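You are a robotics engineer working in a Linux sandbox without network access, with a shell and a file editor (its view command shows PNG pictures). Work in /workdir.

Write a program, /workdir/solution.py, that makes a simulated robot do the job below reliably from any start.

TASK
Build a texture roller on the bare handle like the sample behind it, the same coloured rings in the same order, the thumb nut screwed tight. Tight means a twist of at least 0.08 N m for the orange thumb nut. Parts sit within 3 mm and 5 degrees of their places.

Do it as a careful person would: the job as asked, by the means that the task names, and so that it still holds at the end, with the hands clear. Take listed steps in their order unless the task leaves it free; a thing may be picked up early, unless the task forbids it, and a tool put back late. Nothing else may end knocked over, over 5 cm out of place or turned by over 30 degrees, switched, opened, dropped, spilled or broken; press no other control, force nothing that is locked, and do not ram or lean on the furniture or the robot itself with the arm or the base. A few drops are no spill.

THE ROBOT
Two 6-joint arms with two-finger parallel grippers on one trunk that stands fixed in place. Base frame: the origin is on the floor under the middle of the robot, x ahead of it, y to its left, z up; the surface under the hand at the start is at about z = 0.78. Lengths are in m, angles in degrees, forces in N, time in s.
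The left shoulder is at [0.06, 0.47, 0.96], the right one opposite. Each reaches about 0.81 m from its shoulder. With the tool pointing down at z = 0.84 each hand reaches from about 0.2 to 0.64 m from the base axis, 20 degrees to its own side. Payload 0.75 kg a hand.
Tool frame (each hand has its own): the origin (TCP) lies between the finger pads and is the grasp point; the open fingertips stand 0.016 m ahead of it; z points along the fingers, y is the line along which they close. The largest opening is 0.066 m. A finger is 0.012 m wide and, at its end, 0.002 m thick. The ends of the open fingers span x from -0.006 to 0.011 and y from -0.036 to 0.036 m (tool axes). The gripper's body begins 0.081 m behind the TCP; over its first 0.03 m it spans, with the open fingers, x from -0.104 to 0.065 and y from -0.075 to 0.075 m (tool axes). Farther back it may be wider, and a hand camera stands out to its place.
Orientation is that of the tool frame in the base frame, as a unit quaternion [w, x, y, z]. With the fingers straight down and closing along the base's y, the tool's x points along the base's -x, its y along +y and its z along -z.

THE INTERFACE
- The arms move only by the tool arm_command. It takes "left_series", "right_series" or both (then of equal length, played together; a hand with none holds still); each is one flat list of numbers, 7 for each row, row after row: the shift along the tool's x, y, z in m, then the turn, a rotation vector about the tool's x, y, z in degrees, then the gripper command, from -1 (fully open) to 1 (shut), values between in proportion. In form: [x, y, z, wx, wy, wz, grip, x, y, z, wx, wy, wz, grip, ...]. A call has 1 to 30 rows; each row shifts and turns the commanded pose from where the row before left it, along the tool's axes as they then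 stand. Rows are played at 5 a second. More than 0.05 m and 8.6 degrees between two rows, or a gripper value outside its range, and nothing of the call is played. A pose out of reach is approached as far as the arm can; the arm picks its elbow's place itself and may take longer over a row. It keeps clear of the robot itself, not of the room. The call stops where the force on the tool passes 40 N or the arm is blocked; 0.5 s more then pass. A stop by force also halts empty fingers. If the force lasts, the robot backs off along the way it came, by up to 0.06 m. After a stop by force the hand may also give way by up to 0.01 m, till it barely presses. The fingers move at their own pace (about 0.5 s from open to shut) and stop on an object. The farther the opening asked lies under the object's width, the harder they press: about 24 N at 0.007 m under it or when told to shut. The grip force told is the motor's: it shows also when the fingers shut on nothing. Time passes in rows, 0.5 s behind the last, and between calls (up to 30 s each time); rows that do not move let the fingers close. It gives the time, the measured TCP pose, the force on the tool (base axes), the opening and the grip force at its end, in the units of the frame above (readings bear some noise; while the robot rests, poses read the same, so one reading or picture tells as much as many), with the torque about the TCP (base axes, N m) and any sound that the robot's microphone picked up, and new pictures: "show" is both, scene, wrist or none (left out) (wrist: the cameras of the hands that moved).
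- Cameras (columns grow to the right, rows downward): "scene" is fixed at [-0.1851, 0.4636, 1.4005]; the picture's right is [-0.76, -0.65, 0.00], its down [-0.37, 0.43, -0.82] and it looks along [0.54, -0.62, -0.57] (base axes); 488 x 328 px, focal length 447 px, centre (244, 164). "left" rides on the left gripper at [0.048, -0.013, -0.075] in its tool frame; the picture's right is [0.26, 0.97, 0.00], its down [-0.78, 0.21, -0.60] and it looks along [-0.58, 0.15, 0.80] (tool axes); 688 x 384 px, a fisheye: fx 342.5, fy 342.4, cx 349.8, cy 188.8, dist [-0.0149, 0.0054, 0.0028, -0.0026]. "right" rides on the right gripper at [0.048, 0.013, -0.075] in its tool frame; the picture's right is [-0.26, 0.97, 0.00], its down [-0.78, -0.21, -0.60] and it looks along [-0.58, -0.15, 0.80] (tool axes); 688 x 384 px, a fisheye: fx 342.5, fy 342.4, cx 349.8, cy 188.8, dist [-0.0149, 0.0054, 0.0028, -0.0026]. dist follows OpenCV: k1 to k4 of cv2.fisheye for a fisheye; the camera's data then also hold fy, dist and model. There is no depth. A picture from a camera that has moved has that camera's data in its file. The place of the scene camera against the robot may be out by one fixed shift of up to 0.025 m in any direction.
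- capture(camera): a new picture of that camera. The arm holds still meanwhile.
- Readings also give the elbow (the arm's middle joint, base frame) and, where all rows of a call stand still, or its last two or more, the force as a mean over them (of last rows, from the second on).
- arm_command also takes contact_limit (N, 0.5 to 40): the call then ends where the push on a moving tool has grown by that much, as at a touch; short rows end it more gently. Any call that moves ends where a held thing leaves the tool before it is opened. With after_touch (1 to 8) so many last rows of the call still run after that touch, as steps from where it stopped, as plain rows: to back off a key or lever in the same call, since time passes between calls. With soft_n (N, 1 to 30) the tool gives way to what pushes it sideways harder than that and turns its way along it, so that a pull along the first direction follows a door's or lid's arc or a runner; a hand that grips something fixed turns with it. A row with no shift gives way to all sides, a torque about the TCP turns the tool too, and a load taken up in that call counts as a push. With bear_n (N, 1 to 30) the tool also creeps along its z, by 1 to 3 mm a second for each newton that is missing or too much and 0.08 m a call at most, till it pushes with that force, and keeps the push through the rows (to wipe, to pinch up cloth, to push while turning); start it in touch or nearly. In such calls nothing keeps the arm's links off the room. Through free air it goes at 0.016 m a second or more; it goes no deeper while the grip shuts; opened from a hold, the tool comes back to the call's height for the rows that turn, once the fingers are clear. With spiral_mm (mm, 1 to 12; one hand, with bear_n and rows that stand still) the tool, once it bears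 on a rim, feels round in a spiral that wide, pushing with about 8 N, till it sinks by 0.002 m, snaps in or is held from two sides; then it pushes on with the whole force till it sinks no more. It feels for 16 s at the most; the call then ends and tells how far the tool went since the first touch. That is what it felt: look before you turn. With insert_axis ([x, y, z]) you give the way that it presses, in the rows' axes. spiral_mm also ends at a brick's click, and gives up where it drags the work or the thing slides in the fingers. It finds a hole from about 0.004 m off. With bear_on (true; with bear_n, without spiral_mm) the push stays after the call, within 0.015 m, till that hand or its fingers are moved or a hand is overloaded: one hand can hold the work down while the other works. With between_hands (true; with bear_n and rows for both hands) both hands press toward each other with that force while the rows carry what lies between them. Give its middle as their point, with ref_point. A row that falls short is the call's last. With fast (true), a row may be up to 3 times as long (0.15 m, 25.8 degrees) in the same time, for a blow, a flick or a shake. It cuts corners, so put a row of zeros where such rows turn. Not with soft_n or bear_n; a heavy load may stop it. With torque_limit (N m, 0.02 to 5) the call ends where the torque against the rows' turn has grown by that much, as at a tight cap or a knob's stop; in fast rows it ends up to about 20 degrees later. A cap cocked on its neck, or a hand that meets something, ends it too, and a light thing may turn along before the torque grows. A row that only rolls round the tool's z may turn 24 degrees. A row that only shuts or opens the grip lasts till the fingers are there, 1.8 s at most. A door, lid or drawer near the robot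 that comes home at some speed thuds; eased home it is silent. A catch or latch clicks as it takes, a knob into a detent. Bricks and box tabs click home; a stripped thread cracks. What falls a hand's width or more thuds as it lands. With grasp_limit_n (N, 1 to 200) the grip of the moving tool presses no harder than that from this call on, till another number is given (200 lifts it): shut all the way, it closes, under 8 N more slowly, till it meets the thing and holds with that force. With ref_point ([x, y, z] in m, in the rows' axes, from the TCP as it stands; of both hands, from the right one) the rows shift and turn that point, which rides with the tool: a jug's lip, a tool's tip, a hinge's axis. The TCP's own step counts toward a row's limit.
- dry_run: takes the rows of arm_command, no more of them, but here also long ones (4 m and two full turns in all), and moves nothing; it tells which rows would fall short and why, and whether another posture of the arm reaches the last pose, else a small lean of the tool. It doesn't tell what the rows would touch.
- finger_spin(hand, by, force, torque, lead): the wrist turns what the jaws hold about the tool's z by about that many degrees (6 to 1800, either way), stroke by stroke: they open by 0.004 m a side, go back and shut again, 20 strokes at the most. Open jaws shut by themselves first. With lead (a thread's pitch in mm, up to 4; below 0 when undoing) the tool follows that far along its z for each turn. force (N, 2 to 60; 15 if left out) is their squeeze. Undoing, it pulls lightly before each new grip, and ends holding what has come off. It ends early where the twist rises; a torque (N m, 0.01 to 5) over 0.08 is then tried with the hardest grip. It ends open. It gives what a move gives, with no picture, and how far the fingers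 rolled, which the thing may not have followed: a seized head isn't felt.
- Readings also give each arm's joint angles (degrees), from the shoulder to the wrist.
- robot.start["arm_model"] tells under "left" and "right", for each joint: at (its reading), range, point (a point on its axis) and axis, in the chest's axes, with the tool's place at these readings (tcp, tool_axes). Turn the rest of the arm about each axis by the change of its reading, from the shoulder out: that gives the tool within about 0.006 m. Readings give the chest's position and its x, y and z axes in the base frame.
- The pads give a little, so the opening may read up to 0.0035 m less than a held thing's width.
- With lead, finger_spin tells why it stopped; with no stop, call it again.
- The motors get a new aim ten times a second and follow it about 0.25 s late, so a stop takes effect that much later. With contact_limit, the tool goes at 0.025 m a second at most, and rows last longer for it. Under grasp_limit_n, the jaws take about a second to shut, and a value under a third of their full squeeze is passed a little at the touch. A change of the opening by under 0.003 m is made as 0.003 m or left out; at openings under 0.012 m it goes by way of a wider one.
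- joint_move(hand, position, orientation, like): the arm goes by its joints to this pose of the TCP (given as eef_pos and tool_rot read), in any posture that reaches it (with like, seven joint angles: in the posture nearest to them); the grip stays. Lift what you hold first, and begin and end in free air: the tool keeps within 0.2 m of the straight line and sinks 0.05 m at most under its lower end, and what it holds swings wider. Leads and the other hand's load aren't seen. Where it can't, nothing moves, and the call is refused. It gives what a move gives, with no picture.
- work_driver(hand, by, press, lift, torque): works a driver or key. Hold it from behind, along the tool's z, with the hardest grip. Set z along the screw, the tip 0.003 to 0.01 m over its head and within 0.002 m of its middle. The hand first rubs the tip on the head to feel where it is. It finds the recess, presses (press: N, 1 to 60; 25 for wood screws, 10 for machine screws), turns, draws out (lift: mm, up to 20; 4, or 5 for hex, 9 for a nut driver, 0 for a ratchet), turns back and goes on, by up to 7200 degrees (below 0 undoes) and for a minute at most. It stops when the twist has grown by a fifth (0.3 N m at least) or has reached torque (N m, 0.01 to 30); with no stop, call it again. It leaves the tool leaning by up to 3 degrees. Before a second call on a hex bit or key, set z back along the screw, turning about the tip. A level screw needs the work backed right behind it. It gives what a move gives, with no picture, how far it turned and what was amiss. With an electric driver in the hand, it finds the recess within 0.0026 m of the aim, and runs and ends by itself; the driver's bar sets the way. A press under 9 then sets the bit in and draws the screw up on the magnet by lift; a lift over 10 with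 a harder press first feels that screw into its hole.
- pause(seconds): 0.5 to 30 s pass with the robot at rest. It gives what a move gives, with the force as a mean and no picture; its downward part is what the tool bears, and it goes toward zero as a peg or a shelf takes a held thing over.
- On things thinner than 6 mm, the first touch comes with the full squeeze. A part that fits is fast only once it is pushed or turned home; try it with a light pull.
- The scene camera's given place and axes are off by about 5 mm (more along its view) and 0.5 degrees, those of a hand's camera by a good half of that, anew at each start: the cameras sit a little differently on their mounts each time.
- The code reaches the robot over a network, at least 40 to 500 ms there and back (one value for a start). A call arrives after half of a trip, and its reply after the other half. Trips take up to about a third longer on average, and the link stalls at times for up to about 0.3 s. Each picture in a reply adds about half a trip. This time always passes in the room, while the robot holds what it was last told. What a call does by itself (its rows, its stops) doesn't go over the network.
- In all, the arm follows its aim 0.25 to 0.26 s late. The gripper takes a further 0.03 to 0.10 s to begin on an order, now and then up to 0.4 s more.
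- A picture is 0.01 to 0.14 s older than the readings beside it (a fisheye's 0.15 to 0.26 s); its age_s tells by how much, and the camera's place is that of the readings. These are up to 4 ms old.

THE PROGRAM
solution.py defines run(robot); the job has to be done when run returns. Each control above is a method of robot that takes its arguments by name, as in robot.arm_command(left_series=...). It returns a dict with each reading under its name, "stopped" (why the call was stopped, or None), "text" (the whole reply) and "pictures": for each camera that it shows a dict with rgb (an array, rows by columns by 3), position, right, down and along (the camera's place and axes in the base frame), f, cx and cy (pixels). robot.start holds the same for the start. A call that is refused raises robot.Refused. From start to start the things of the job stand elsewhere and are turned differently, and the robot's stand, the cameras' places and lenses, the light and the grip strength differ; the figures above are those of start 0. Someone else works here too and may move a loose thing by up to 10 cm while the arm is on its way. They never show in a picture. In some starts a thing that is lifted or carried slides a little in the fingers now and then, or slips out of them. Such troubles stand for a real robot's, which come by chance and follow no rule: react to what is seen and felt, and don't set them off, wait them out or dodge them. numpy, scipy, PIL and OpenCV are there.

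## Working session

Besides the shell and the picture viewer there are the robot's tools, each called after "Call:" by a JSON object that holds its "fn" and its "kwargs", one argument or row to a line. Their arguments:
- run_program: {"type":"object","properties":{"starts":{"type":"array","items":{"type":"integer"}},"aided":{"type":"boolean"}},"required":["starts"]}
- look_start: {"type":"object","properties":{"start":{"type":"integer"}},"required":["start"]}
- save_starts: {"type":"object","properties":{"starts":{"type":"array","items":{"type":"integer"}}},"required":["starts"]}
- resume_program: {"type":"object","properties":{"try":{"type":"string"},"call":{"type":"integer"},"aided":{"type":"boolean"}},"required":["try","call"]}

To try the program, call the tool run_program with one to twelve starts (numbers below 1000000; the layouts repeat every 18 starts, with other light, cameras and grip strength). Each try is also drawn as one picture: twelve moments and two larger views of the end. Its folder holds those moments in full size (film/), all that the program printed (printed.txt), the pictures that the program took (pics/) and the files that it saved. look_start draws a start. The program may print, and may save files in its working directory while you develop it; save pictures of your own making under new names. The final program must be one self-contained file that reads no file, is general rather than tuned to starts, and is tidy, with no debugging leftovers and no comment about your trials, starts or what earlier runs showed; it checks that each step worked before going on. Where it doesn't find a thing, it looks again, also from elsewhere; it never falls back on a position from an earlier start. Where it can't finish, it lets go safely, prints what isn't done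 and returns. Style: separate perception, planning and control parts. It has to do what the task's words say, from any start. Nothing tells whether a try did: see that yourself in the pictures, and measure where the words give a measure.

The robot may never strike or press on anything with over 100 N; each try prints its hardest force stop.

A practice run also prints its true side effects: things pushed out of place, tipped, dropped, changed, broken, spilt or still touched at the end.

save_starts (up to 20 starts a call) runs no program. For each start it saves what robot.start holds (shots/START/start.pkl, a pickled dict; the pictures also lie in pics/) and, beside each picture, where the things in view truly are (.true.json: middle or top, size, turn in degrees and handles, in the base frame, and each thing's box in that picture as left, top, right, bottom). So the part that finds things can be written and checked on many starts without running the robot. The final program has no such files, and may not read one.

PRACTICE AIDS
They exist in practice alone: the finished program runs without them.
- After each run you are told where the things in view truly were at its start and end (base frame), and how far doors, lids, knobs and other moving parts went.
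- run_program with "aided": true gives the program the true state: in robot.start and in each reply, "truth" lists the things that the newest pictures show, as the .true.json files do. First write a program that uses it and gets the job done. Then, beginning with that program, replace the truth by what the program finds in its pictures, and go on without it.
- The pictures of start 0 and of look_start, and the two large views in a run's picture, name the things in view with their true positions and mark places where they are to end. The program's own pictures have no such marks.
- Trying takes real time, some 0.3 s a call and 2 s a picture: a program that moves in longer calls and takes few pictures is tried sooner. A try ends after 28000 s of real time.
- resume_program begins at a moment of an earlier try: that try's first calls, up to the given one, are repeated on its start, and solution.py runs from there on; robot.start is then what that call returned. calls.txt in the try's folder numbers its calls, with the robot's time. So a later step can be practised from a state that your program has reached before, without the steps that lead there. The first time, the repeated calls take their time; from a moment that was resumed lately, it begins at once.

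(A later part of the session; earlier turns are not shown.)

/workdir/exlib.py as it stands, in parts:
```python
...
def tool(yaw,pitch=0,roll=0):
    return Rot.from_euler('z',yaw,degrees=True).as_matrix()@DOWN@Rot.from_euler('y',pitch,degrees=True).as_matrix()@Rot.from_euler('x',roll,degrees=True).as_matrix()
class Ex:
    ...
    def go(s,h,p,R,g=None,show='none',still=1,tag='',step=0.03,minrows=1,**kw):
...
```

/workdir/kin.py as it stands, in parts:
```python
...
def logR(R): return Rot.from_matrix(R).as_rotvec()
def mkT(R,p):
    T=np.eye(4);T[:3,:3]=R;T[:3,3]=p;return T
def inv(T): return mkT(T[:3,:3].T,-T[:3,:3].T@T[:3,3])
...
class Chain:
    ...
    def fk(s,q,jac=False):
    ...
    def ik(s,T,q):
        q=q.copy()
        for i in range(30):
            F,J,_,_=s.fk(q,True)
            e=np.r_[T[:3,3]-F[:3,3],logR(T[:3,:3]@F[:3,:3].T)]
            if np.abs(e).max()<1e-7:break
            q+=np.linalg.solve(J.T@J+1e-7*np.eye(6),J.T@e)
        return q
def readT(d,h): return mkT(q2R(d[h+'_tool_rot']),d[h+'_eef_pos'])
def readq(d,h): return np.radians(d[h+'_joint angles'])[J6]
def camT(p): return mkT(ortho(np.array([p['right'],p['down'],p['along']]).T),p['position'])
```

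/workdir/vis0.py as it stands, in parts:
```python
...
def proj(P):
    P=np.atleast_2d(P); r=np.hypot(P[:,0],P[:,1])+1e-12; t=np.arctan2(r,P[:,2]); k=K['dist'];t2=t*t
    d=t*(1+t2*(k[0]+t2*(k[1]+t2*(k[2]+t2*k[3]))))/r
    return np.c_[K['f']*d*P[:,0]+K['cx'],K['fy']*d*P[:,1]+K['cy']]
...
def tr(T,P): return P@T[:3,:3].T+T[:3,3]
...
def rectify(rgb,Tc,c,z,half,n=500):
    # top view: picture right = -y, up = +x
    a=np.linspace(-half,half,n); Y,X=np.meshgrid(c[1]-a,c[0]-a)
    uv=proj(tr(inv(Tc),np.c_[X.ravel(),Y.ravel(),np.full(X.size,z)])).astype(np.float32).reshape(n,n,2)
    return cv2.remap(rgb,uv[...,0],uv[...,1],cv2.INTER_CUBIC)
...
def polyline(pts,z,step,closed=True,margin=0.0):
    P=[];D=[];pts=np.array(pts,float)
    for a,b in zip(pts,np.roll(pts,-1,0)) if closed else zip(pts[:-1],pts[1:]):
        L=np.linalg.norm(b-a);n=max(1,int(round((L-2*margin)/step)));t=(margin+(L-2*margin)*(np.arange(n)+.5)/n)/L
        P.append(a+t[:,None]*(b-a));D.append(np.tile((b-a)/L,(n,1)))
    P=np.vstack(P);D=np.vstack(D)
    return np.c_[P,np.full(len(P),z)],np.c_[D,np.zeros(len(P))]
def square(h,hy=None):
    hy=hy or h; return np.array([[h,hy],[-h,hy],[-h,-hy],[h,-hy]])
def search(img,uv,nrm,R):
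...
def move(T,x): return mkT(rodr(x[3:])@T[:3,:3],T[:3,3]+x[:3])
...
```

View /workdir/v/a.png

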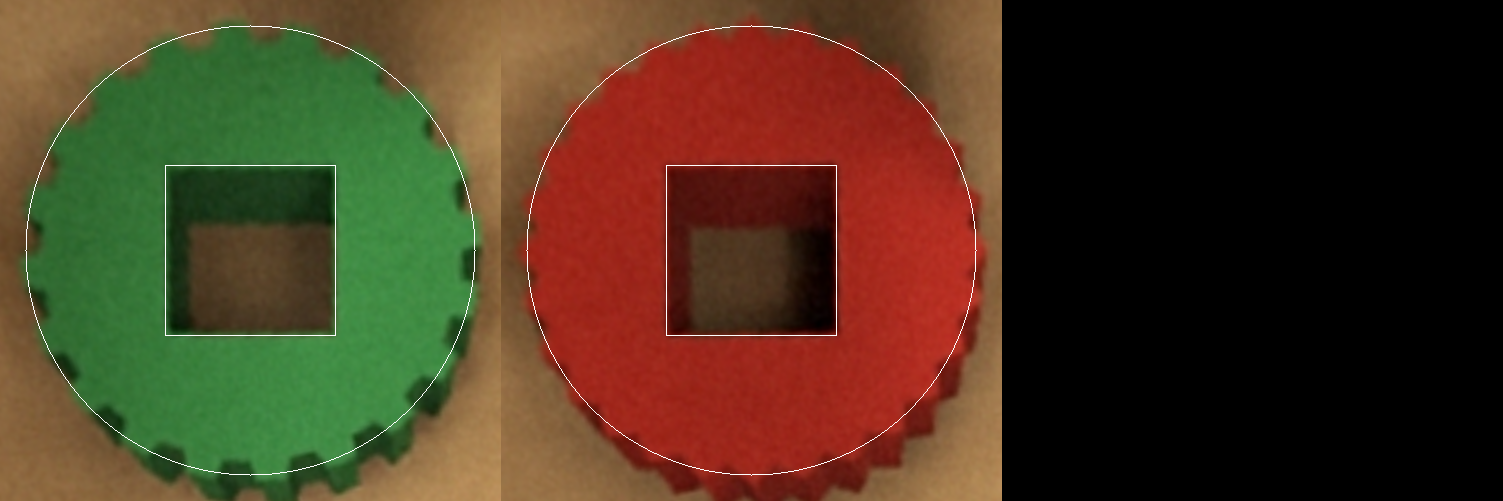

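```bash
cd /workdir; cat > an4.py <<'E'
from vis0 import *
import pickle
from scipy.optimize import least_squares
np.set_printoptions(linewidth=200,suppress=True,precision=2)
L=pickle.load(open('runs/003_start0/log.pkl','rb'));log=L['log'];st=L['start']
poses,FM=pickle.load(open('poses0.pkl','rb'))
B=np.array([0.368,-0.025,0.789])
RP=dict(green=(-.078,.148),red=(-.078,.228),purple=(0,.148),blue=(0,.228),yellow=(.078,.148),black=(.078,.228))
RP={k:B+[*v,.012] for k,v in RP.items()}
C=Chain(st,'left')
def pred(x,i):
    d=log[i];q=readq(d,'left');T0=camT(d['pic']);F=C.fk(q);X=inv(F)@T0
    return move(C.fk(q+x[:6]),np.r_[x[12:15],0,0,0])@move(np.eye(4),x[6:12])@X
idx=[i for i in poses if i<31]
def res(x):
    o=[]
    for i in idx:
        T=pred(x,i);o+=list((poses[i][:3,3]-T[:3,3])*1000)+list(np.degrees(logR(poses[i][:3,:3]@T[:3,:3].T))*4)
    return np.r_[o,x[:6]/.05,x[6:9]/.002,x[9:12]/.005,x[12:]/.002]
r=least_squares(res,np.zeros(15),loss='soft_l1');x=r.x
print(np.degrees(x[:6]),x[6:9]*1000,np.degrees(x[9:12]),x[12:]*1000)
for i,e in zip(idx,r.fun.reshape(-1,3)[:2*len(idx)].reshape(-1,6)): print(i,e[:3],e[3:]/4)
ims=[]
for i,c in((7,'green'),(8,'red'),(9,'blue'),(10,'black'),(11,'yellow'),(12,'purple')):
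    T=T0=pred(x,i);rgb=log[i]['pic']['rgb'];h='left';img=cv2.GaussianBlur(rgb.astype(np.float32),(0,0),.6)
    P,D=polyline(square(.0084),0,.001,margin=.001); P=np.vstack([P+p for p in RP.values()]);D=np.vstack([D]*6)
    for R in(12,10,8,5,4,3,2,2):
        uv=proj(tr(inv(T),P));t=proj(tr(inv(T),P+1e-4*D))-uv;t/=np.linalg.norm(t,axis=1)[:,None];n=np.c_[-t[:,1],t[:,0]]
        ok=(uv[:,0]>5)&(uv[:,0]<682)&(uv[:,1]>4)&(uv[:,1]<378);ok[ok]=FM[h][uv[ok,1].astype(int),uv[ok,0].astype(int)]==0
        off,g=search(img,uv[ok],n[ok],R);tgt=(uv[ok]*n[ok]).sum(1)+off;w=np.minimum(g/10,1)
        r=least_squares(lambda x:np.r_[w*((proj(tr(inv(move(T,x)),P[ok]))*n[ok]).sum(1)-tgt),(x[:3]+T[:3,3]-T0[:3,3])/.001,(x[3:]+logR(T[:3,:3]@T0[:3,:3].T))/.002],np.zeros(6),loss='cauchy',f_scale=R/4)
        T=move(T,r.x)
    poses[i]=T
    im=rectify(log[i]['pic']['rgb'],poses[i],RP[c],RP[c][2],.025,601)
    cv2.circle(im,(300,300),270,(255,255,255),1);cv2.rectangle(im,(199,199),(401,401),(255,255,255),1);ims.append(im[...,::-1])
cv2.imwrite('v/a.png',np.vstack([np.hstack(ims[i:i+3]) for i in range(0,len(ims),3)]))
pickle.dump((poses,FM),open('poses1.pkl','wb'))
ims=[]
for i in (26,22,21,20,19,23):
    T=poses.get(i,pred(x,i))
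    ims.append(np.rot90(rectify(log[i]['pic']['rgb'],T,B+[0.02,-0.025,0],.803,.11,661))[...,::-1])
cv2.imwrite('v/b.png',np.vstack([np.hstack(ims[i:i+3]) for i in range(0,len(ims),3)]))
E
python3 an4.py
```

```text
[ 2.06  1.02 -0.38 -6.47  1.08  3.47] [ 3.05  0.74 -3.49] [-0.03  0.11 -0.02] [ 3.09 -2.52  3.48]
17 [-0.04 -1.36  0.59] [ 0.16  0.18 -0.06]
16 [-0.08  0.3   0.31] [-0.12  0.02 -0.13]
15 [0.19 0.33 0.4 ] [-0.08 -0.01 -0.07]
14 [-0.26  0.16  0.23] [-0.   -0.17 -0.1 ]
13 [ 0.22 -1.47 -0.65] [0.54 0.08 0.17]
8 [0.95 0.81 2.65] [-0.6   0.82  0.27]
7 [ 0.22  0.64 -0.  ] [-0.1  -0.04 -0.02]
1 [-1.32 -0.09 -0.44] [ 0.08 -0.13 -0.02]
18 [ 0.17  0.39 -0.29] [ 0.04 -0.09 -0.07]
21 [ 0.52 -0.14  2.12] [-0.15  0.28 -0.  ]
22 [0.58 0.18 0.74] [-0.12  0.05  0.05]
23 [-0.    0.2  -0.13] [-0.09 -0.01  0.01]
24 [-0.67  0.32 -0.11] [-0.13 -0.19 -0.02]
25 [-1.04 -0.08 -0.61] [ 0.06 -0.12 -0.03]
26 [-0.11  0.    0.75] [-0.19  0.15  0.2 ]
27 [-0.03 -0.94 -0.53] [ 0.23 -0.11  0.07]
29 [ 0.21 -0.16 -1.26] [ 0.16 -0.05 -0.02]
30 [ 0.4  -0.72 -1.24] [ 0.26 -0.   -0.01]
```

View /workdir/v/a.png

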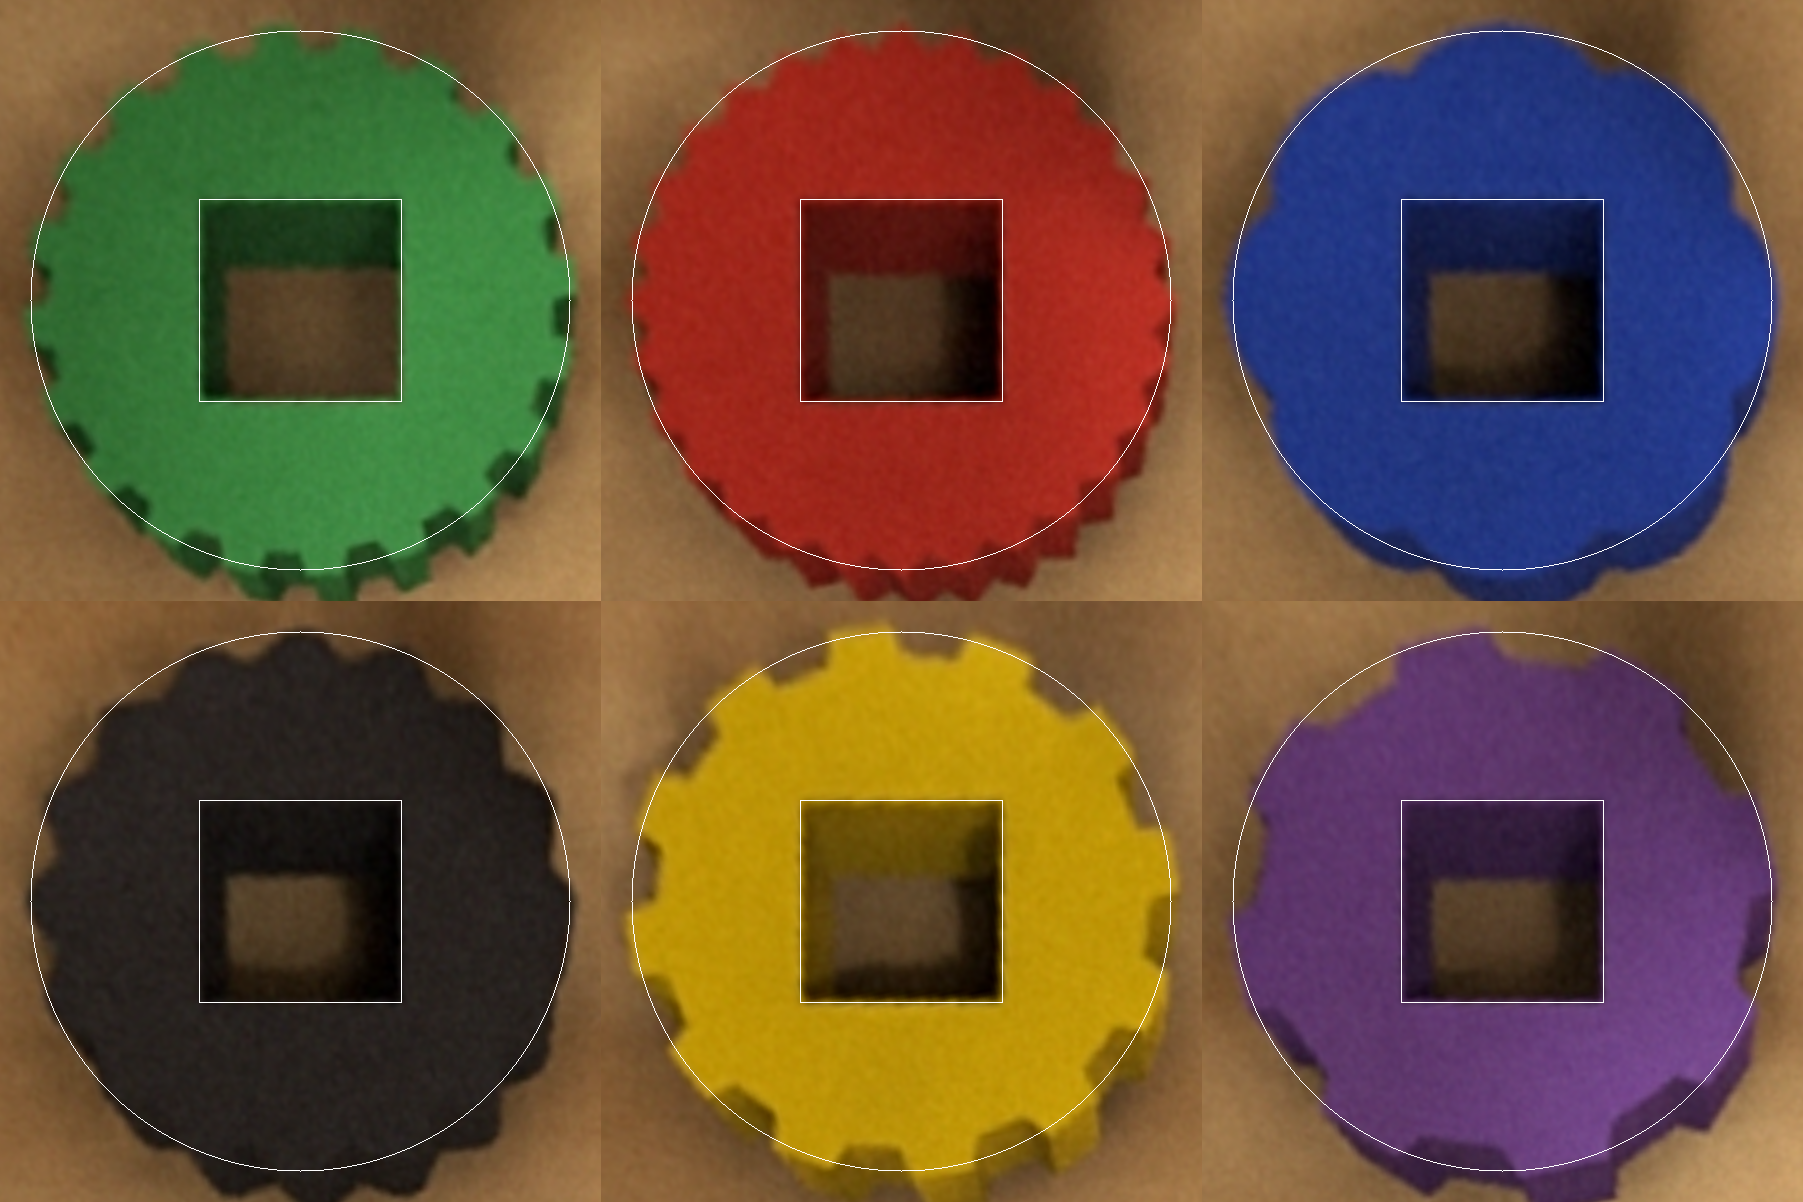

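View /workdir/v/b.png

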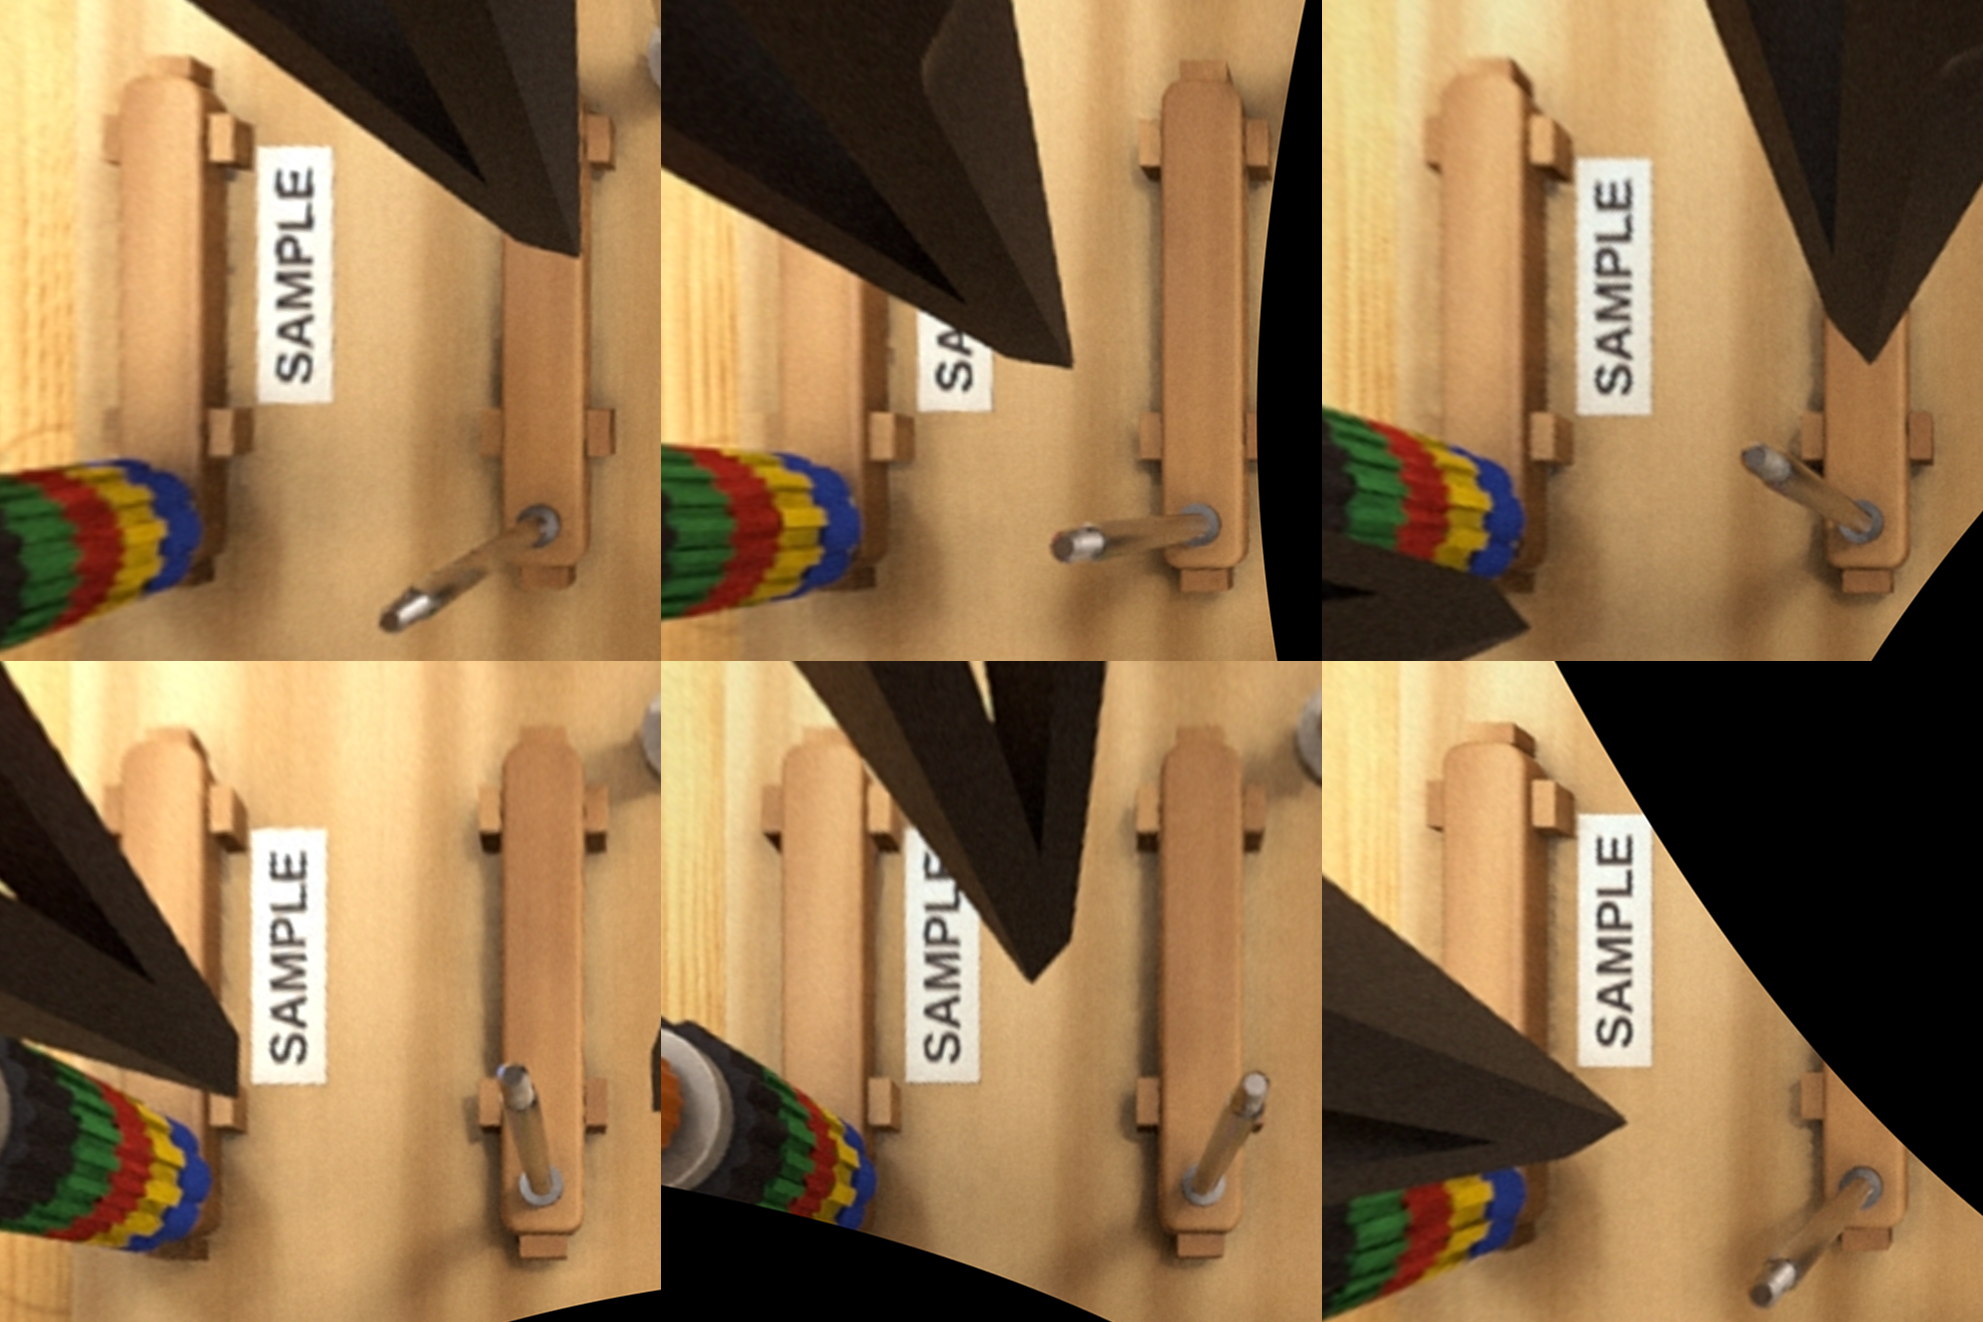

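```bash
cd /workdir; cat >> kin.py <<'E'
def bestq(C,d,h):
    """joint angles from all readings"""
    q0=readq(d,h);T=readT(d,h);F,J,A,P=C.fk(q0,True)
    e=np.r_[T[:3,3]-F[:3,3],logR(T[:3,:3]@F[:3,:3].T)]
    W=np.r_[[1/1e-4]*3,[1/1.2e-3]*3]
    Je=np.zeros((3,6));Je[:,:2]=np.cross(A[:2],P[2]-P[:2]).T
    M=np.vstack([J*W[:,None],np.eye(6)/6e-4]);b=np.r_[e*W,np.zeros(6)]
    return q0+np.linalg.lstsq(M,b,rcond=None)[0]
E
cat > an5.py <<'E'
from kin import *
import pickle
import matplotlib
E
python3 -c "import matplotlib" ; cat > an5.py <<'E'
from kin import *
import pickle
np.set_printoptions(linewidth=200,suppress=True,precision=2)
L=pickle.load(open('runs/003_start0/log.pkl','rb')); st=L['start']
C={h:Chain(st,h) for h in('left','right')}
E=[];TAU=[]
for d in L['log'][1:92]:
    h=d['hand']; q=bestq(C[h],d,h); qc=C[h].ik(mkT(d['cmd'][1],d['cmd'][0]),q)
    F,J,_,_=C[h].fk(q,True); tau=J.T@np.r_[d[h+'_force'],d[h+'_moment']]
    E.append(np.degrees(q-qc));TAU.append(tau)
    if d['tag']!='view':print(d['tag'],np.degrees(qc),np.degrees(q),E[-1],tau)
E=np.array(E);TAU=np.array(TAU)
for j in range(6):
    p=np.polyfit(TAU[:,j],E[:,j],1);print(j,p,np.std(E[:,j]-np.polyval(p,TAU[:,j])),np.std(E[:,j]))
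E
python3 an5.py
```

```text
fing [50.48 14.18 90.63  0.03 75.22 50.43] [50.68 14.72 90.52  0.2  75.21 50.7 ] [ 0.2   0.54 -0.11  0.17 -0.01  0.27] [-0.03 -0.33 -3.43  0.06 -2.12  0.09]
fing [50.48 14.18 90.63  0.03 75.22 50.43] [50.69 14.71 90.51  0.19 75.39 50.7 ] [ 0.21  0.53 -0.12  0.16  0.17  0.27] [-0.14  0.38 -2.35 -0.08 -2.06 -0.01]
fing [50.48 14.18 90.63  0.03 75.22 50.43] [50.7  14.59 90.73  0.19 75.12 50.7 ] [ 0.22  0.41  0.1   0.16 -0.1   0.28] [ 0.24  0.32 -2.75  0.16 -2.06  0.01]
fing [50.48 14.18 90.63  0.03 75.22 50.43] [50.7  14.53 90.78  0.21 75.29 50.7 ] [0.22 0.34 0.15 0.18 0.07 0.28] [-0.17  0.98 -0.78 -0.09 -1.23 -0.01]
fing [50.48 14.18 90.63  0.03 75.22 50.43] [50.68 14.49 90.78  0.17 75.29 50.7 ] [0.2  0.31 0.15 0.14 0.06 0.27] [-0.06  0.06 -2.5  -0.02 -1.67 -0.01]
fing [50.48 14.18 90.63  0.03 75.22 50.43] [50.69 14.47 90.77  0.18 75.29 50.7 ] [0.21 0.29 0.14 0.14 0.06 0.28] [-0.34  0.75 -0.36 -0.17 -0.77 -0.  ]
 [60.44 36.25 60.86  0.03 82.93 40.39] [60.39 37.11 61.21  0.2  82.71 40.4 ] [-0.05  0.86  0.34  0.17 -0.21  0.01] [ 0.55 -0.65 -4.24  0.32 -3.37  0.03]
step [60.25 36.49 60.44  0.03 83.11 40.2 ] [60.38 37.09 61.21  0.2  82.73 40.4 ] [ 0.13  0.59  0.77  0.17 -0.38  0.2 ] [-0.02  0.88 -0.09  0.08 -0.64  0.04]
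step [60.06 36.74 60.01  0.03 83.3  40.01] [60.21 37.05 60.76  0.21 83.02 40.38] [ 0.15  0.31  0.75  0.18 -0.27  0.37] [ 0.    2.07  2.3   0.06  0.89 -0.  ]
step [59.87 36.98 59.57  0.03 83.49 39.82] [60.02 37.01 60.1   0.21 83.48 40.19] [ 0.15  0.02  0.53  0.18 -0.01  0.36] [ 0.11  1.74  2.61  0.12  1.37 -0.  ]
step [59.68 37.24 59.12  0.03 83.68 39.63] [59.84 37.   59.28  0.23 83.77 39.91] [ 0.16 -0.23  0.16  0.2   0.09  0.28] [-0.04  2.16  3.91  0.07  2.33  0.05]
step [59.5  37.49 58.67  0.03 83.88 39.45] [59.57 36.99 59.09  0.2  83.78 39.7 ] [ 0.08 -0.5   0.42  0.18 -0.09  0.25] [0.19 1.33 3.57 0.17 2.49 0.05]
step [59.68 37.24 59.12  0.03 83.68 39.63] [59.58 37.02 59.02  0.2  83.8  39.7 ] [-0.11 -0.21 -0.11  0.18  0.12  0.06] [0.07 1.27 2.59 0.07 1.65 0.04]
step [59.87 36.98 59.57  0.03 83.49 39.82] [59.58 37.03 59.09  0.2  83.76 39.7 ] [-0.29  0.05 -0.48  0.18  0.27 -0.12] [-0.2  -1.36 -2.6   0.   -1.54  0.  ]
step [60.06 36.74 60.01  0.03 83.3  40.01] [59.8  37.05 59.38  0.21 83.66 39.98] [-0.26  0.32 -0.62  0.18  0.36 -0.03] [-0.34 -1.07 -2.62 -0.05 -1.73 -0.02]
step [60.25 36.49 60.44  0.03 83.11 40.2 ] [60.01 37.05 59.99  0.2  83.37 40.21] [-0.23  0.56 -0.45  0.17  0.26  0.01] [-0.01 -1.01 -3.21  0.03 -2.27  0.  ]
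step [60.44 36.25 60.86  0.03 82.93 40.39] [60.21 37.04 60.5   0.21 83.17 40.41] [-0.23  0.79 -0.37  0.19  0.24  0.02] [ 0.22 -0.66 -3.59  0.18 -2.78  0.03]
step [60.63 36.01 61.28  0.03 82.75 40.58] [60.38 37.03 60.74  0.21 83.11 40.6 ] [-0.25  1.02 -0.55  0.18  0.37  0.02] [-0.25 -0.42 -3.57 -0.03 -2.88 -0.03]
step [60.82 35.77 61.7   0.03 82.57 40.77] [60.56 37.   61.07  0.22 82.96 40.8 ] [-0.27  1.23 -0.63  0.19  0.39  0.02] [-0.06 -1.01 -4.39  0.04 -3.31  0.02]
step [61.01 35.54 62.11  0.03 82.39 40.97] [60.7  36.8  61.47  0.21 82.78 40.91] [-0.31  1.26 -0.63  0.18  0.39 -0.06] [ 0.02 -0.47 -4.37  0.06 -3.58 -0.05]
step [61.21 35.31 62.51  0.03 82.22 41.16] [60.87 36.59 61.92  0.19 82.5  41.1 ] [-0.33  1.29 -0.59  0.17  0.28 -0.06] [-0.49 -0.28 -3.96 -0.09 -3.27 -0.02]
step [61.4  35.08 62.91  0.03 82.05 41.35] [61.17 36.45 62.24  0.18 82.3  41.38] [-0.23  1.37 -0.67  0.16  0.25  0.03] [-0.01 -0.68 -4.2   0.1  -3.29  0.03]
step [61.21 35.31 62.51  0.03 82.22 41.16] [61.17 36.39 62.29  0.18 82.29 41.38] [-0.04  1.08 -0.22  0.16  0.07  0.22] [ 0.47  1.39  0.42  0.26 -0.47  0.04]
step [61.01 35.54 62.11  0.03 82.39 40.97] [61.13 36.37 62.11  0.21 82.52 41.21] [0.11 0.83 0.01 0.19 0.13 0.24] [0.36 1.95 1.94 0.24 0.59 0.04]
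step [60.82 35.77 61.7   0.03 82.57 40.77] [60.93 36.36 62.04  0.21 82.51 41.09] [ 0.11  0.58  0.34  0.18 -0.06  0.32] [0.3  2.39 1.76 0.21 0.2  0.04]
step [60.63 36.01 61.28  0.03 82.75 40.58] [60.69 36.32 61.48  0.19 82.88 40.88] [0.06 0.32 0.2  0.16 0.14 0.3 ] [ 0.32  2.17  2.97  0.15  1.41 -0.01]
step [60.44 36.25 60.86  0.03 82.93 40.39] [60.56 36.29 60.5   0.18 83.3  40.7 ] [ 0.12  0.04 -0.36  0.16  0.37  0.31] [0.38 1.89 3.87 0.21 2.42 0.05]
step [60.33 35.83 61.61  0.03 82.61 40.28] [60.41 36.34 60.62  0.2  83.18 40.59] [ 0.08  0.52 -0.98  0.17  0.57  0.3 ] [ 0.23 -1.36 -2.92  0.19 -1.83  0.02]
step [60.22 35.41 62.33  0.03 82.3  40.17] [60.32 36.34 61.64  0.21 82.71 40.49] [ 0.1   0.93 -0.7   0.19  0.41  0.31] [ 0.09 -0.72 -3.65  0.1  -2.78  0.05]
step [60.11 35.   63.05  0.03 81.99 40.06] [60.22 36.32 62.4   0.18 82.29 40.39] [ 0.1   1.32 -0.66  0.16  0.3   0.32] [ 0.7  -0.79 -4.11  0.33 -3.14 -0.01]
step [60.   34.59 63.76  0.03 81.69 39.95] [60.12 35.81 63.2   0.18 81.99 40.29] [ 0.12  1.22 -0.57  0.16  0.3   0.34] [-0.15 -1.1  -4.63  0.01 -3.42  0.06]
step [59.89 34.19 64.46  0.03 81.39 39.84] [60.03 35.29 64.09  0.19 81.6  40.19] [ 0.14  1.1  -0.37  0.16  0.21  0.35] [ 0.26 -0.84 -4.36  0.16 -3.26  0.01]
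step [60.   34.59 63.76  0.03 81.69 39.95] [60.03 35.24 64.11  0.19 81.6  40.19] [ 0.03  0.65  0.35  0.16 -0.09  0.24] [-0.3   1.39  0.38 -0.07 -0.46 -0.02]
step [60.11 35.   63.05  0.03 81.99 40.06] [60.   35.24 63.42  0.19 81.9  40.18] [-0.11  0.24  0.37  0.16 -0.09  0.12] [-0.34  1.6   2.21 -0.1   1.01 -0.01]
step [60.22 35.41 62.33  0.03 82.3  40.17] [60.01 35.2  63.09  0.18 82.08 40.19] [-0.21 -0.21  0.76  0.16 -0.21  0.01] [-0.39  1.48  2.54 -0.15  1.37 -0.01]
step [60.33 35.83 61.61  0.03 82.61 40.28] [60.05 35.33 61.99  0.19 82.47 40.3 ] [-0.28 -0.5   0.38  0.17 -0.14  0.01] [-0.08  0.39  2.2  -0.05  1.7  -0.01]
step [60.44 36.25 60.86  0.03 82.93 40.39] [60.18 35.7  61.4   0.17 82.69 40.4 ] [-0.26 -0.55  0.53  0.15 -0.23  0.01] [ 0.32  1.33  3.78  0.12  2.6  -0.  ]
step [60.55 36.68 60.11  0.03 83.25 40.5 ] [60.28 36.21 60.49  0.09 83.18 40.51] [-0.27 -0.47  0.38  0.07 -0.07  0.01] [ 0.12  1.77  4.07  0.06  2.64 -0.04]
step [60.65 37.11 59.35  0.03 83.58 40.61] [60.34 36.41 60.21  0.11 83.2  40.6 ] [-0.31 -0.7   0.87  0.08 -0.38 -0.01] [ 0.15  1.63  4.05  0.04  2.71 -0.05]
step [60.76 37.55 58.57  0.03 83.92 40.71] [60.43 37.03 59.03  0.13 83.71 40.69] [-0.33 -0.52  0.46  0.11 -0.21 -0.02] [-0.5   1.51  3.9  -0.2   2.69 -0.01]
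step [60.87 37.99 57.78  0.03 84.26 40.82] [60.61 37.41 58.22  0.1  84.21 40.81] [-0.26 -0.59  0.44  0.08 -0.05 -0.01] [-0.51  1.86  4.07 -0.15  2.69 -0.01]
step [60.97 38.45 56.98  0.03 84.62 40.92] [60.63 37.97 57.33  0.11 84.49 40.9 ] [-0.34 -0.48  0.35  0.08 -0.12 -0.03] [-0.25  1.45  3.8  -0.02  2.65  0.02]
step [60.87 37.99 57.78  0.03 84.26 40.82] [60.64 38.   57.26  0.11 84.56 40.9 ] [-0.23  0.01 -0.52  0.08  0.3   0.08] [-0.24 -1.02 -0.28 -0.06  0.38  0.  ]
step [60.76 37.55 58.57  0.03 83.92 40.71] [60.65 38.02 57.9   0.12 84.18 40.9 ] [-0.11  0.48 -0.68  0.09  0.27  0.19] [-0.67 -1.79 -3.02 -0.25 -1.76 -0.03]
step [60.65 37.11 59.35  0.03 83.58 40.61] [60.64 38.02 58.84  0.12 83.81 40.9 ] [-0.01  0.91 -0.51  0.1   0.23  0.29] [ 0.56 -0.88 -3.55  0.2  -2.7  -0.02]
step [60.55 36.68 60.11  0.03 83.25 40.5 ] [60.64 38.02 59.33  0.11 83.6  40.9 ] [ 0.1   1.34 -0.78  0.09  0.35  0.4 ] [-0.19 -1.18 -4.1  -0.02 -3.02  0.01]
step [60.44 36.25 60.86  0.03 82.93 40.39] [60.59 37.76 59.92  0.11 83.44 40.78] [ 0.15  1.51 -0.94  0.09  0.51  0.39] [-0.02 -0.74 -4.17  0.04 -3.31  0.05]
step [60.44 36.19 60.58  0.03 83.27 40.39] [60.55 37.68 60.02  0.09 83.42 40.7 ] [ 0.11  1.49 -0.56  0.06  0.15  0.31] [-0.22 -0.   -2.79 -0.07 -2.68  0.03]
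step [60.44 36.13 60.3   0.03 83.61 40.39] [60.52 37.62 60.02  0.1  83.69 40.69] [ 0.08  1.49 -0.28  0.07  0.09  0.3 ] [-0.3   1.81 -0.32 -0.03 -1.37  0.05]
step [60.44 36.08 60.01  0.03 83.95 40.39] [60.52 37.59 60.    0.1  83.81 40.69] [ 0.08  1.51 -0.01  0.07 -0.14  0.3 ] [ 0.15  1.96  0.13  0.08 -1.05 -0.  ]
step [60.44 36.03 59.72  0.03 84.3  40.39] [60.51 37.44 59.69  0.1  84.38 40.69] [ 0.08  1.42 -0.03  0.07  0.08  0.3 ] [ 0.02  2.48  1.24  0.02 -0.3  -0.01]
step [60.44 35.98 59.42  0.03 84.64 40.39] [60.5  37.42 59.18  0.09 84.87 40.69] [ 0.06  1.44 -0.23  0.07  0.22  0.3 ] [-0.02  2.59  1.39  0.04 -0.22  0.01]
step [60.44 36.03 59.72  0.03 84.3  40.39] [60.5  37.4  59.12  0.09 84.81 40.69] [ 0.06  1.38 -0.59  0.06  0.51  0.3 ] [ 0.15  0.38 -2.02  0.08 -1.95  0.02]
step [60.44 36.08 60.01  0.03 83.95 40.39] [60.47 37.35 59.13  0.09 84.51 40.68] [ 0.03  1.27 -0.88  0.06  0.56  0.29] [ 0.09 -0.53 -3.31  0.07 -2.65  0.04]
step [60.44 36.13 60.3   0.03 83.61 40.39] [60.48 37.35 59.79  0.09 83.87 40.68] [ 0.04  1.21 -0.51  0.07  0.26  0.29] [-0.3  -0.51 -3.9  -0.09 -3.17  0.01]
step [60.44 36.19 60.58  0.03 83.27 40.39] [60.47 37.32 59.82  0.09 83.71 40.7 ] [ 0.04  1.13 -0.76  0.07  0.44  0.31] [ 0.18 -0.93 -3.81  0.05 -2.87 -0.02]
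step [60.44 36.25 60.86  0.03 82.93 40.39] [60.48 37.28 59.89  0.11 83.49 40.71] [ 0.05  1.03 -0.97  0.08  0.57  0.32] [-0.26 -1.03 -3.42 -0.07 -2.47 -0.01]
step [60.44 36.31 61.14  0.03 82.59 40.39] [60.48 37.28 60.31  0.11 83.1  40.71] [ 0.04  0.97 -0.83  0.08  0.52  0.31] [-0.04 -1.04 -3.66  0.03 -2.66 -0.  ]
step [60.44 36.38 61.41  0.03 82.25 40.39] [60.49 37.23 60.82  0.11 82.6  40.71] [ 0.05  0.86 -0.59  0.09  0.34  0.32] [ 0.24 -0.71 -3.67  0.12 -2.82 -0.02]
step [60.44 36.44 61.68  0.03 81.92 40.39] [60.48 37.23 61.19  0.11 82.18 40.7 ] [ 0.04  0.79 -0.49  0.08  0.26  0.31] [ 0.09 -1.1  -3.88  0.08 -2.83  0.01]
step [60.44 36.51 61.94  0.03 81.58 40.39] [60.47 37.22 61.21  0.1  82.   40.7 ] [ 0.03  0.71 -0.73  0.08  0.42  0.31] [-0.11 -1.49 -3.08 -0.01 -1.91 -0.01]
step [60.44 36.58 62.2   0.03 81.25 40.39] [60.48 37.2  61.23  0.11 81.81 40.7 ] [ 0.04  0.62 -0.98  0.09  0.56  0.31] [ 0.26 -0.82 -2.29  0.17 -1.52  0.04]
step [60.44 36.51 61.94  0.03 81.58 40.39] [60.48 37.18 61.28  0.1  81.8  40.7 ] [ 0.04  0.67 -0.66  0.07  0.21  0.31] [-0.42 -0.5  -1.82 -0.09 -1.43  0.04]
step [60.44 36.44 61.68  0.03 81.92 40.39] [60.47 37.16 61.31  0.1  81.83 40.7 ] [ 0.03  0.72 -0.37  0.07 -0.09  0.31] [ 0.28  0.34 -0.99  0.15 -1.22  0.01]
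step [60.44 36.38 61.41  0.03 82.25 40.39] [60.47 37.12 61.34  0.08 81.92 40.7 ] [ 0.03  0.74 -0.08  0.06 -0.33  0.31] [-0.08 -0.58 -3.15  0.01 -2.7   0.06]
step [60.44 36.31 61.14  0.03 82.59 40.39] [60.43 37.12 61.32  0.11 82.38 40.7 ] [-0.01  0.81  0.18  0.08 -0.21  0.3 ] [-0.21  1.5   0.25 -0.06 -0.69  0.01]
step [60.44 36.25 60.86  0.03 82.93 40.39] [60.43 37.07 61.1   0.12 82.9  40.62] [-0.01  0.82  0.23  0.09 -0.02  0.22] [0.41 2.36 2.02 0.17 0.47 0.03]
pause [60.44 36.25 60.86  0.03 82.93 40.39] [60.42 37.03 61.03  0.11 82.9  40.61] [-0.02  0.78  0.17  0.09 -0.03  0.22] [0.09 2.11 1.35 0.05 0.02 0.02]
pause [60.44 36.25 60.86  0.03 82.93 40.39] [60.41 37.   60.92  0.11 82.92 40.61] [-0.03  0.75  0.06  0.08 -0.    0.22] [ 0.02  1.52  0.59  0.03 -0.38  0.02]
pause [60.44 36.25 60.86  0.03 82.93 40.39] [60.41 36.93 60.89  0.12 82.97 40.61] [-0.03  0.68  0.03  0.1   0.05  0.22] [ 0.34  1.53  0.52  0.1  -0.41 -0.02]
0 [ 0.15 -0.02] 0.15852763317666324 0.16372574905492848
1 [-0.14  0.54] 0.6207045025579728 0.6441377303516006
2 [ 0.12 -0.05] 0.3618119199990406 0.49492660258793353
3 [-0.05  0.15] 0.12384219482429759 0.124030140004328
4 [-0.06  0.06] 0.22853570451801342 0.2570516191066738
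5 [2.93 0.16] 0.16664157230522267 0.18960852525653424Traceback (most recent call last):
  File "<string>", line 1, in <module>
    import matplotlib
ModuleNotFoundError: No module named 'matplotlib'
```

```bash
cd /workdir; cat > solution.py <<'E'
import sys; sys.path.insert(0,'/workdir')
from exlib import *
from kin import *
np.set_printoptions(linewidth=200,suppress=True,precision=2)
def run(robot):
    x=Ex(robot); go=x.go
    B=np.array(x.truth['roller board']['centre']); B[2]=0
    go('right',[0.3,-0.4,1.0],tool(20))
    h='left';C=Chain(robot.start,h)
    go(h,B+[-0.05,0.06,0.98],tool(-20))
    r=go(h,B+[-0.05,0.06,0.95],tool(-20))
    T=[mkT(x.cmd[h][1],x.cmd[h][0])]
    q0=C.ik(T[0],readq(r,h)); out=[]
    def play(seq,tag):
        rows=[]
        for dq in seq:
            F=C.fk(q0+np.radians(dq));D=inv(T[0])@F;T[0]=F
            rows+=list(D[:3,3])+list(np.degrees(logR(D[:3,:3])))+[-1]
        r=robot.arm_command(left_series=[float(v) for v in rows])
        q=np.degrees(bestq(C,r,h)-q0);out.append((tag,np.array(seq),q,r['time_s'],r['left_force'],r['left_moment']))
        return q
    I=np.eye(6)
    for j,s,n in((0,.05,14),(1,.15,18),(2,.15,14),(3,.05,16),(4,.05,20),(5,.1,10)):
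        for v in list(range(1,n+1))+list(range(n-1,-n-1,-1))+list(range(-n+1,1)):
            play([I[j]*v*s],f'ramp{j}')
    rng=np.random.default_rng(0);amp=np.array([.5,1.6,1.4,.6,.8,.6])
    for k in range(20):
        t=rng.uniform(-1,1,6)
        play([t+amp*(-1)**i*(1.3-i/10*1.0) for i in range(10) for _ in range(2)]+[t],'dither2')
    for k in range(20):
        t=rng.uniform(-1,1,6)
        play([t+amp*(-1)**i*(2.-i/20*1.6) for i in range(20)]+[t],'dither1')
    for k in range(20):
        t=rng.uniform(-1,1,6)
        play([t],'plain');play([t]*15,'wait')
    pickle.dump(out,open('out.pkl','wb'))
E
```

```text
(no output)
```

Call:
{"fn": "run_program", "kwargs": {
  "starts": [1],
  "aided": true
}}

```text
start 1: the program crashed; ended at 320 s after 372 calls; force stops 0; side effects: none; picture: runs/004_start1/film.png
truly, at the start (base frame, m): square core middle [0.37, -0.285, 0.813], turned -157.0 degrees; blue texture ring middle [0.418, 0.303, 0.795], turned -90.0 degrees; yellow texture ring middle [0.496, 0.223, 0.795], turned -90.0 degrees; red texture ring middle [0.34, 0.303, 0.795], turned -90.0 degrees; green texture ring middle [0.34, 0.223, 0.795], turned -90.0 degrees; black texture ring middle [0.496, 0.303, 0.795], turned -90.0 degrees; white end disc middle [0.468, -0.157, 0.799], turned -90.0 degrees; steel washer middle [0.373, -0.093, 0.798], turned -90.0 degrees; orange thumb nut middle [0.378, -0.191, 0.796], turned 69.0 degrees; bare roller handle middle [0.368, 0.047, 0.84], turned -90.0 degrees; sample roller middle [0.496, 0.051, 0.842], turned -90.0 degrees; roller board middle [0.418, 0.075, 0.79], turned -90.0 degrees; purple texture ring middle [0.418, 0.223, 0.795], turned -90.0 degrees; black marker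 middle [0.603, -0.198, 0.788], turned -137.0 degrees; ochre paint tube cap middle [0.663, -0.14, 0.799], turned 118.0 degrees; white paper scrap middle [0.654, -0.096, 0.78], its own corners [[0.62, -0.092, 0.78], [0.628, -0.156, 0.78], [0.683, -0.08, 0.78], [0.683, -0.053, 0.78]], 100% lying open
truly, at the end (base frame, m): square core middle [0.37, -0.285, 0.813], turned -157.0 degrees; blue texture ring middle [0.418, 0.303, 0.795], turned -90.0 degrees; yellow texture ring middle [0.496, 0.223, 0.795], turned -90.0 degrees; red texture ring middle [0.34, 0.303, 0.795], turned -90.0 degrees; green texture ring middle [0.34, 0.223, 0.795], turned -90.0 degrees; black texture ring middle [0.496, 0.303, 0.795], turned -90.0 degrees; white end disc middle [0.468, -0.157, 0.799], turned -90.0 degrees; steel washer middle [0.373, -0.093, 0.798], turned -90.0 degrees; orange thumb nut middle [0.378, -0.191, 0.796], turned 69.0 degrees; bare roller handle middle [0.368, 0.047, 0.84], turned -90.0 degrees; sample roller middle [0.496, 0.051, 0.842], turned -90.0 degrees; roller board middle [0.418, 0.075, 0.79], turned -90.0 degrees; purple texture ring middle [0.418, 0.223, 0.795], turned -90.0 degrees; black ink pad lid middle [0.643, -0.024, 0.794], turned -138.0 degrees; black ink pad middle [0.643, -0.024, 0.787], turned -138.0 degrees; sponge middle [0.69, 0.285, 0.796]
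 right [ 0.3 -0.4  1. ] err [ 0.7 -1.1  0.8] [ 0.4 -0.1 -0.1] None [7.5, 3.2, 0.9] [15.8, -19.4, 0.0, 121.4, 0.3, 77.9, -4.2] 0.066 2.2
 left [0.37 0.14 0.98] err [-0.8  0.2  4.6] [-0.6 -0.5  0.4] None [1.2, -0.2, 4.3] [47.5, 19.2, 0.0, 78.4, 0.0, 81.8, 27.8] 0.066 3.7
 left [0.37 0.14 0.95] err [-0.1 -0.6  6. ] [-0.4 -0.5  0.3] None [0.0, -0.9, 3.3] [47.5, 20.4, 0.0, 82.0, 0.0, 77.0, 27.7] 0.066 4.9
Traceback (most recent call last):
  File "solution.py", line 29, in run
    play([t+amp*(-1)**i*(1.3-i/10*1.0) for i in range(10) for _ in range(2)]+[t],'dither2')
    ~~~~^^^^^^^^^^^^^^^^^^^^^^^^^^^^^^^^^^^^^^^^^^^^^^^^^^^^^^^^^^^^^^^^^^^^^^^^^^^^^^^^^^^
  File "solution.py", line 19, in play
    r=robot.arm_command(left_series=[float(v) for v in rows])
Refused: row 3 steps farther than a row can; nothing moved
```

```bash
cd /workdir; cat > plot.py <<'E'
import numpy as np,cv2
def plot(series,w=600,h=400,title='',lim=None):
    im=np.full((h,w,3),255,np.uint8)
    X=np.concatenate([s[0] for s in series]);Y=np.concatenate([s[1] for s in series])
    x0,x1,y0,y1=lim or (X.min(),X.max(),Y.min(),Y.max())
    f=lambda x,y:(int(40+(x-x0)/(x1-x0+1e-9)*(w-50)),int(h-25-(y-y0)/(y1-y0+1e-9)*(h-45)))
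    for t in np.linspace(0,1,5):
        y=y0+t*(y1-y0);cv2.line(im,f(x0,y),f(x1,y),(220,220,220));cv2.putText(im,f'{y:.2f}',(0,f(x0,y)[1]),0,.4,(0,0,0))
        x=x0+t*(x1-x0);cv2.line(im,f(x,y0),f(x,y1),(220,220,220));cv2.putText(im,f'{x:.2f}',(f(x,y0)[0]-15,h-8),0,.4,(0,0,0))
    cols=[(200,0,0),(0,0,220),(0,150,0),(0,150,200),(150,0,150),(100,100,100)]
    for s,c in zip(series,cols*5):
        pts=[f(a,b) for a,b in zip(s[0],s[1])]
        if len(s)<3:
            for a,b in zip(pts,pts[1:]):cv2.line(im,a,b,c,1,cv2.LINE_AA)
        for a in pts:cv2.circle(im,a,2,c,-1)
    cv2.putText(im,title,(60,15),0,.5,(0,0,0));return im
def grid(ims,cols,out):
    ims=list(ims)
    while len(ims)%cols: ims.append(ims[0]*0)
    cv2.imwrite(out,np.vstack([np.hstack(ims[i:i+cols]) for i in range(0,len(ims),cols)]))
E
cat > an6.py <<'E'
from plot import *
import pickle,glob
np.set_printoptions(linewidth=200,suppress=True,precision=2)
o=pickle.load(open(sorted(glob.glob('runs/*/out.pkl'))[-1],'rb'))
ims=[]
for j in range(6):
    d=[a for a in o if a[0]==f'ramp{j}'];c=np.array([a[1][-1][j] for a in d]);q=np.array([a[2][j] for a in d]);t=np.array([a[3] for a in d])
    ims.append(plot([(t,c),(t,q)],title=f'j{j+1}'))
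grid(ims,3,'v/a.png')
for tag in('dither2','dither1','plain','wait'):
    e=np.array([a[2]-a[1][-1] for a in o if a[0]==tag]);print(tag,e.mean(0),e.std(0))
E
python3 an6.py
```

```text
Traceback (most recent call last):
  File "/workdir/an6.py", line 4, in <module>
    o=pickle.load(open(sorted(glob.glob('runs/*/out.pkl'))[-1],'rb'))
                       ~~~~~~~~~~~~~~~~~~~~~~~~~~~~~~~~~~~^^^^
IndexError: list index out of range
```

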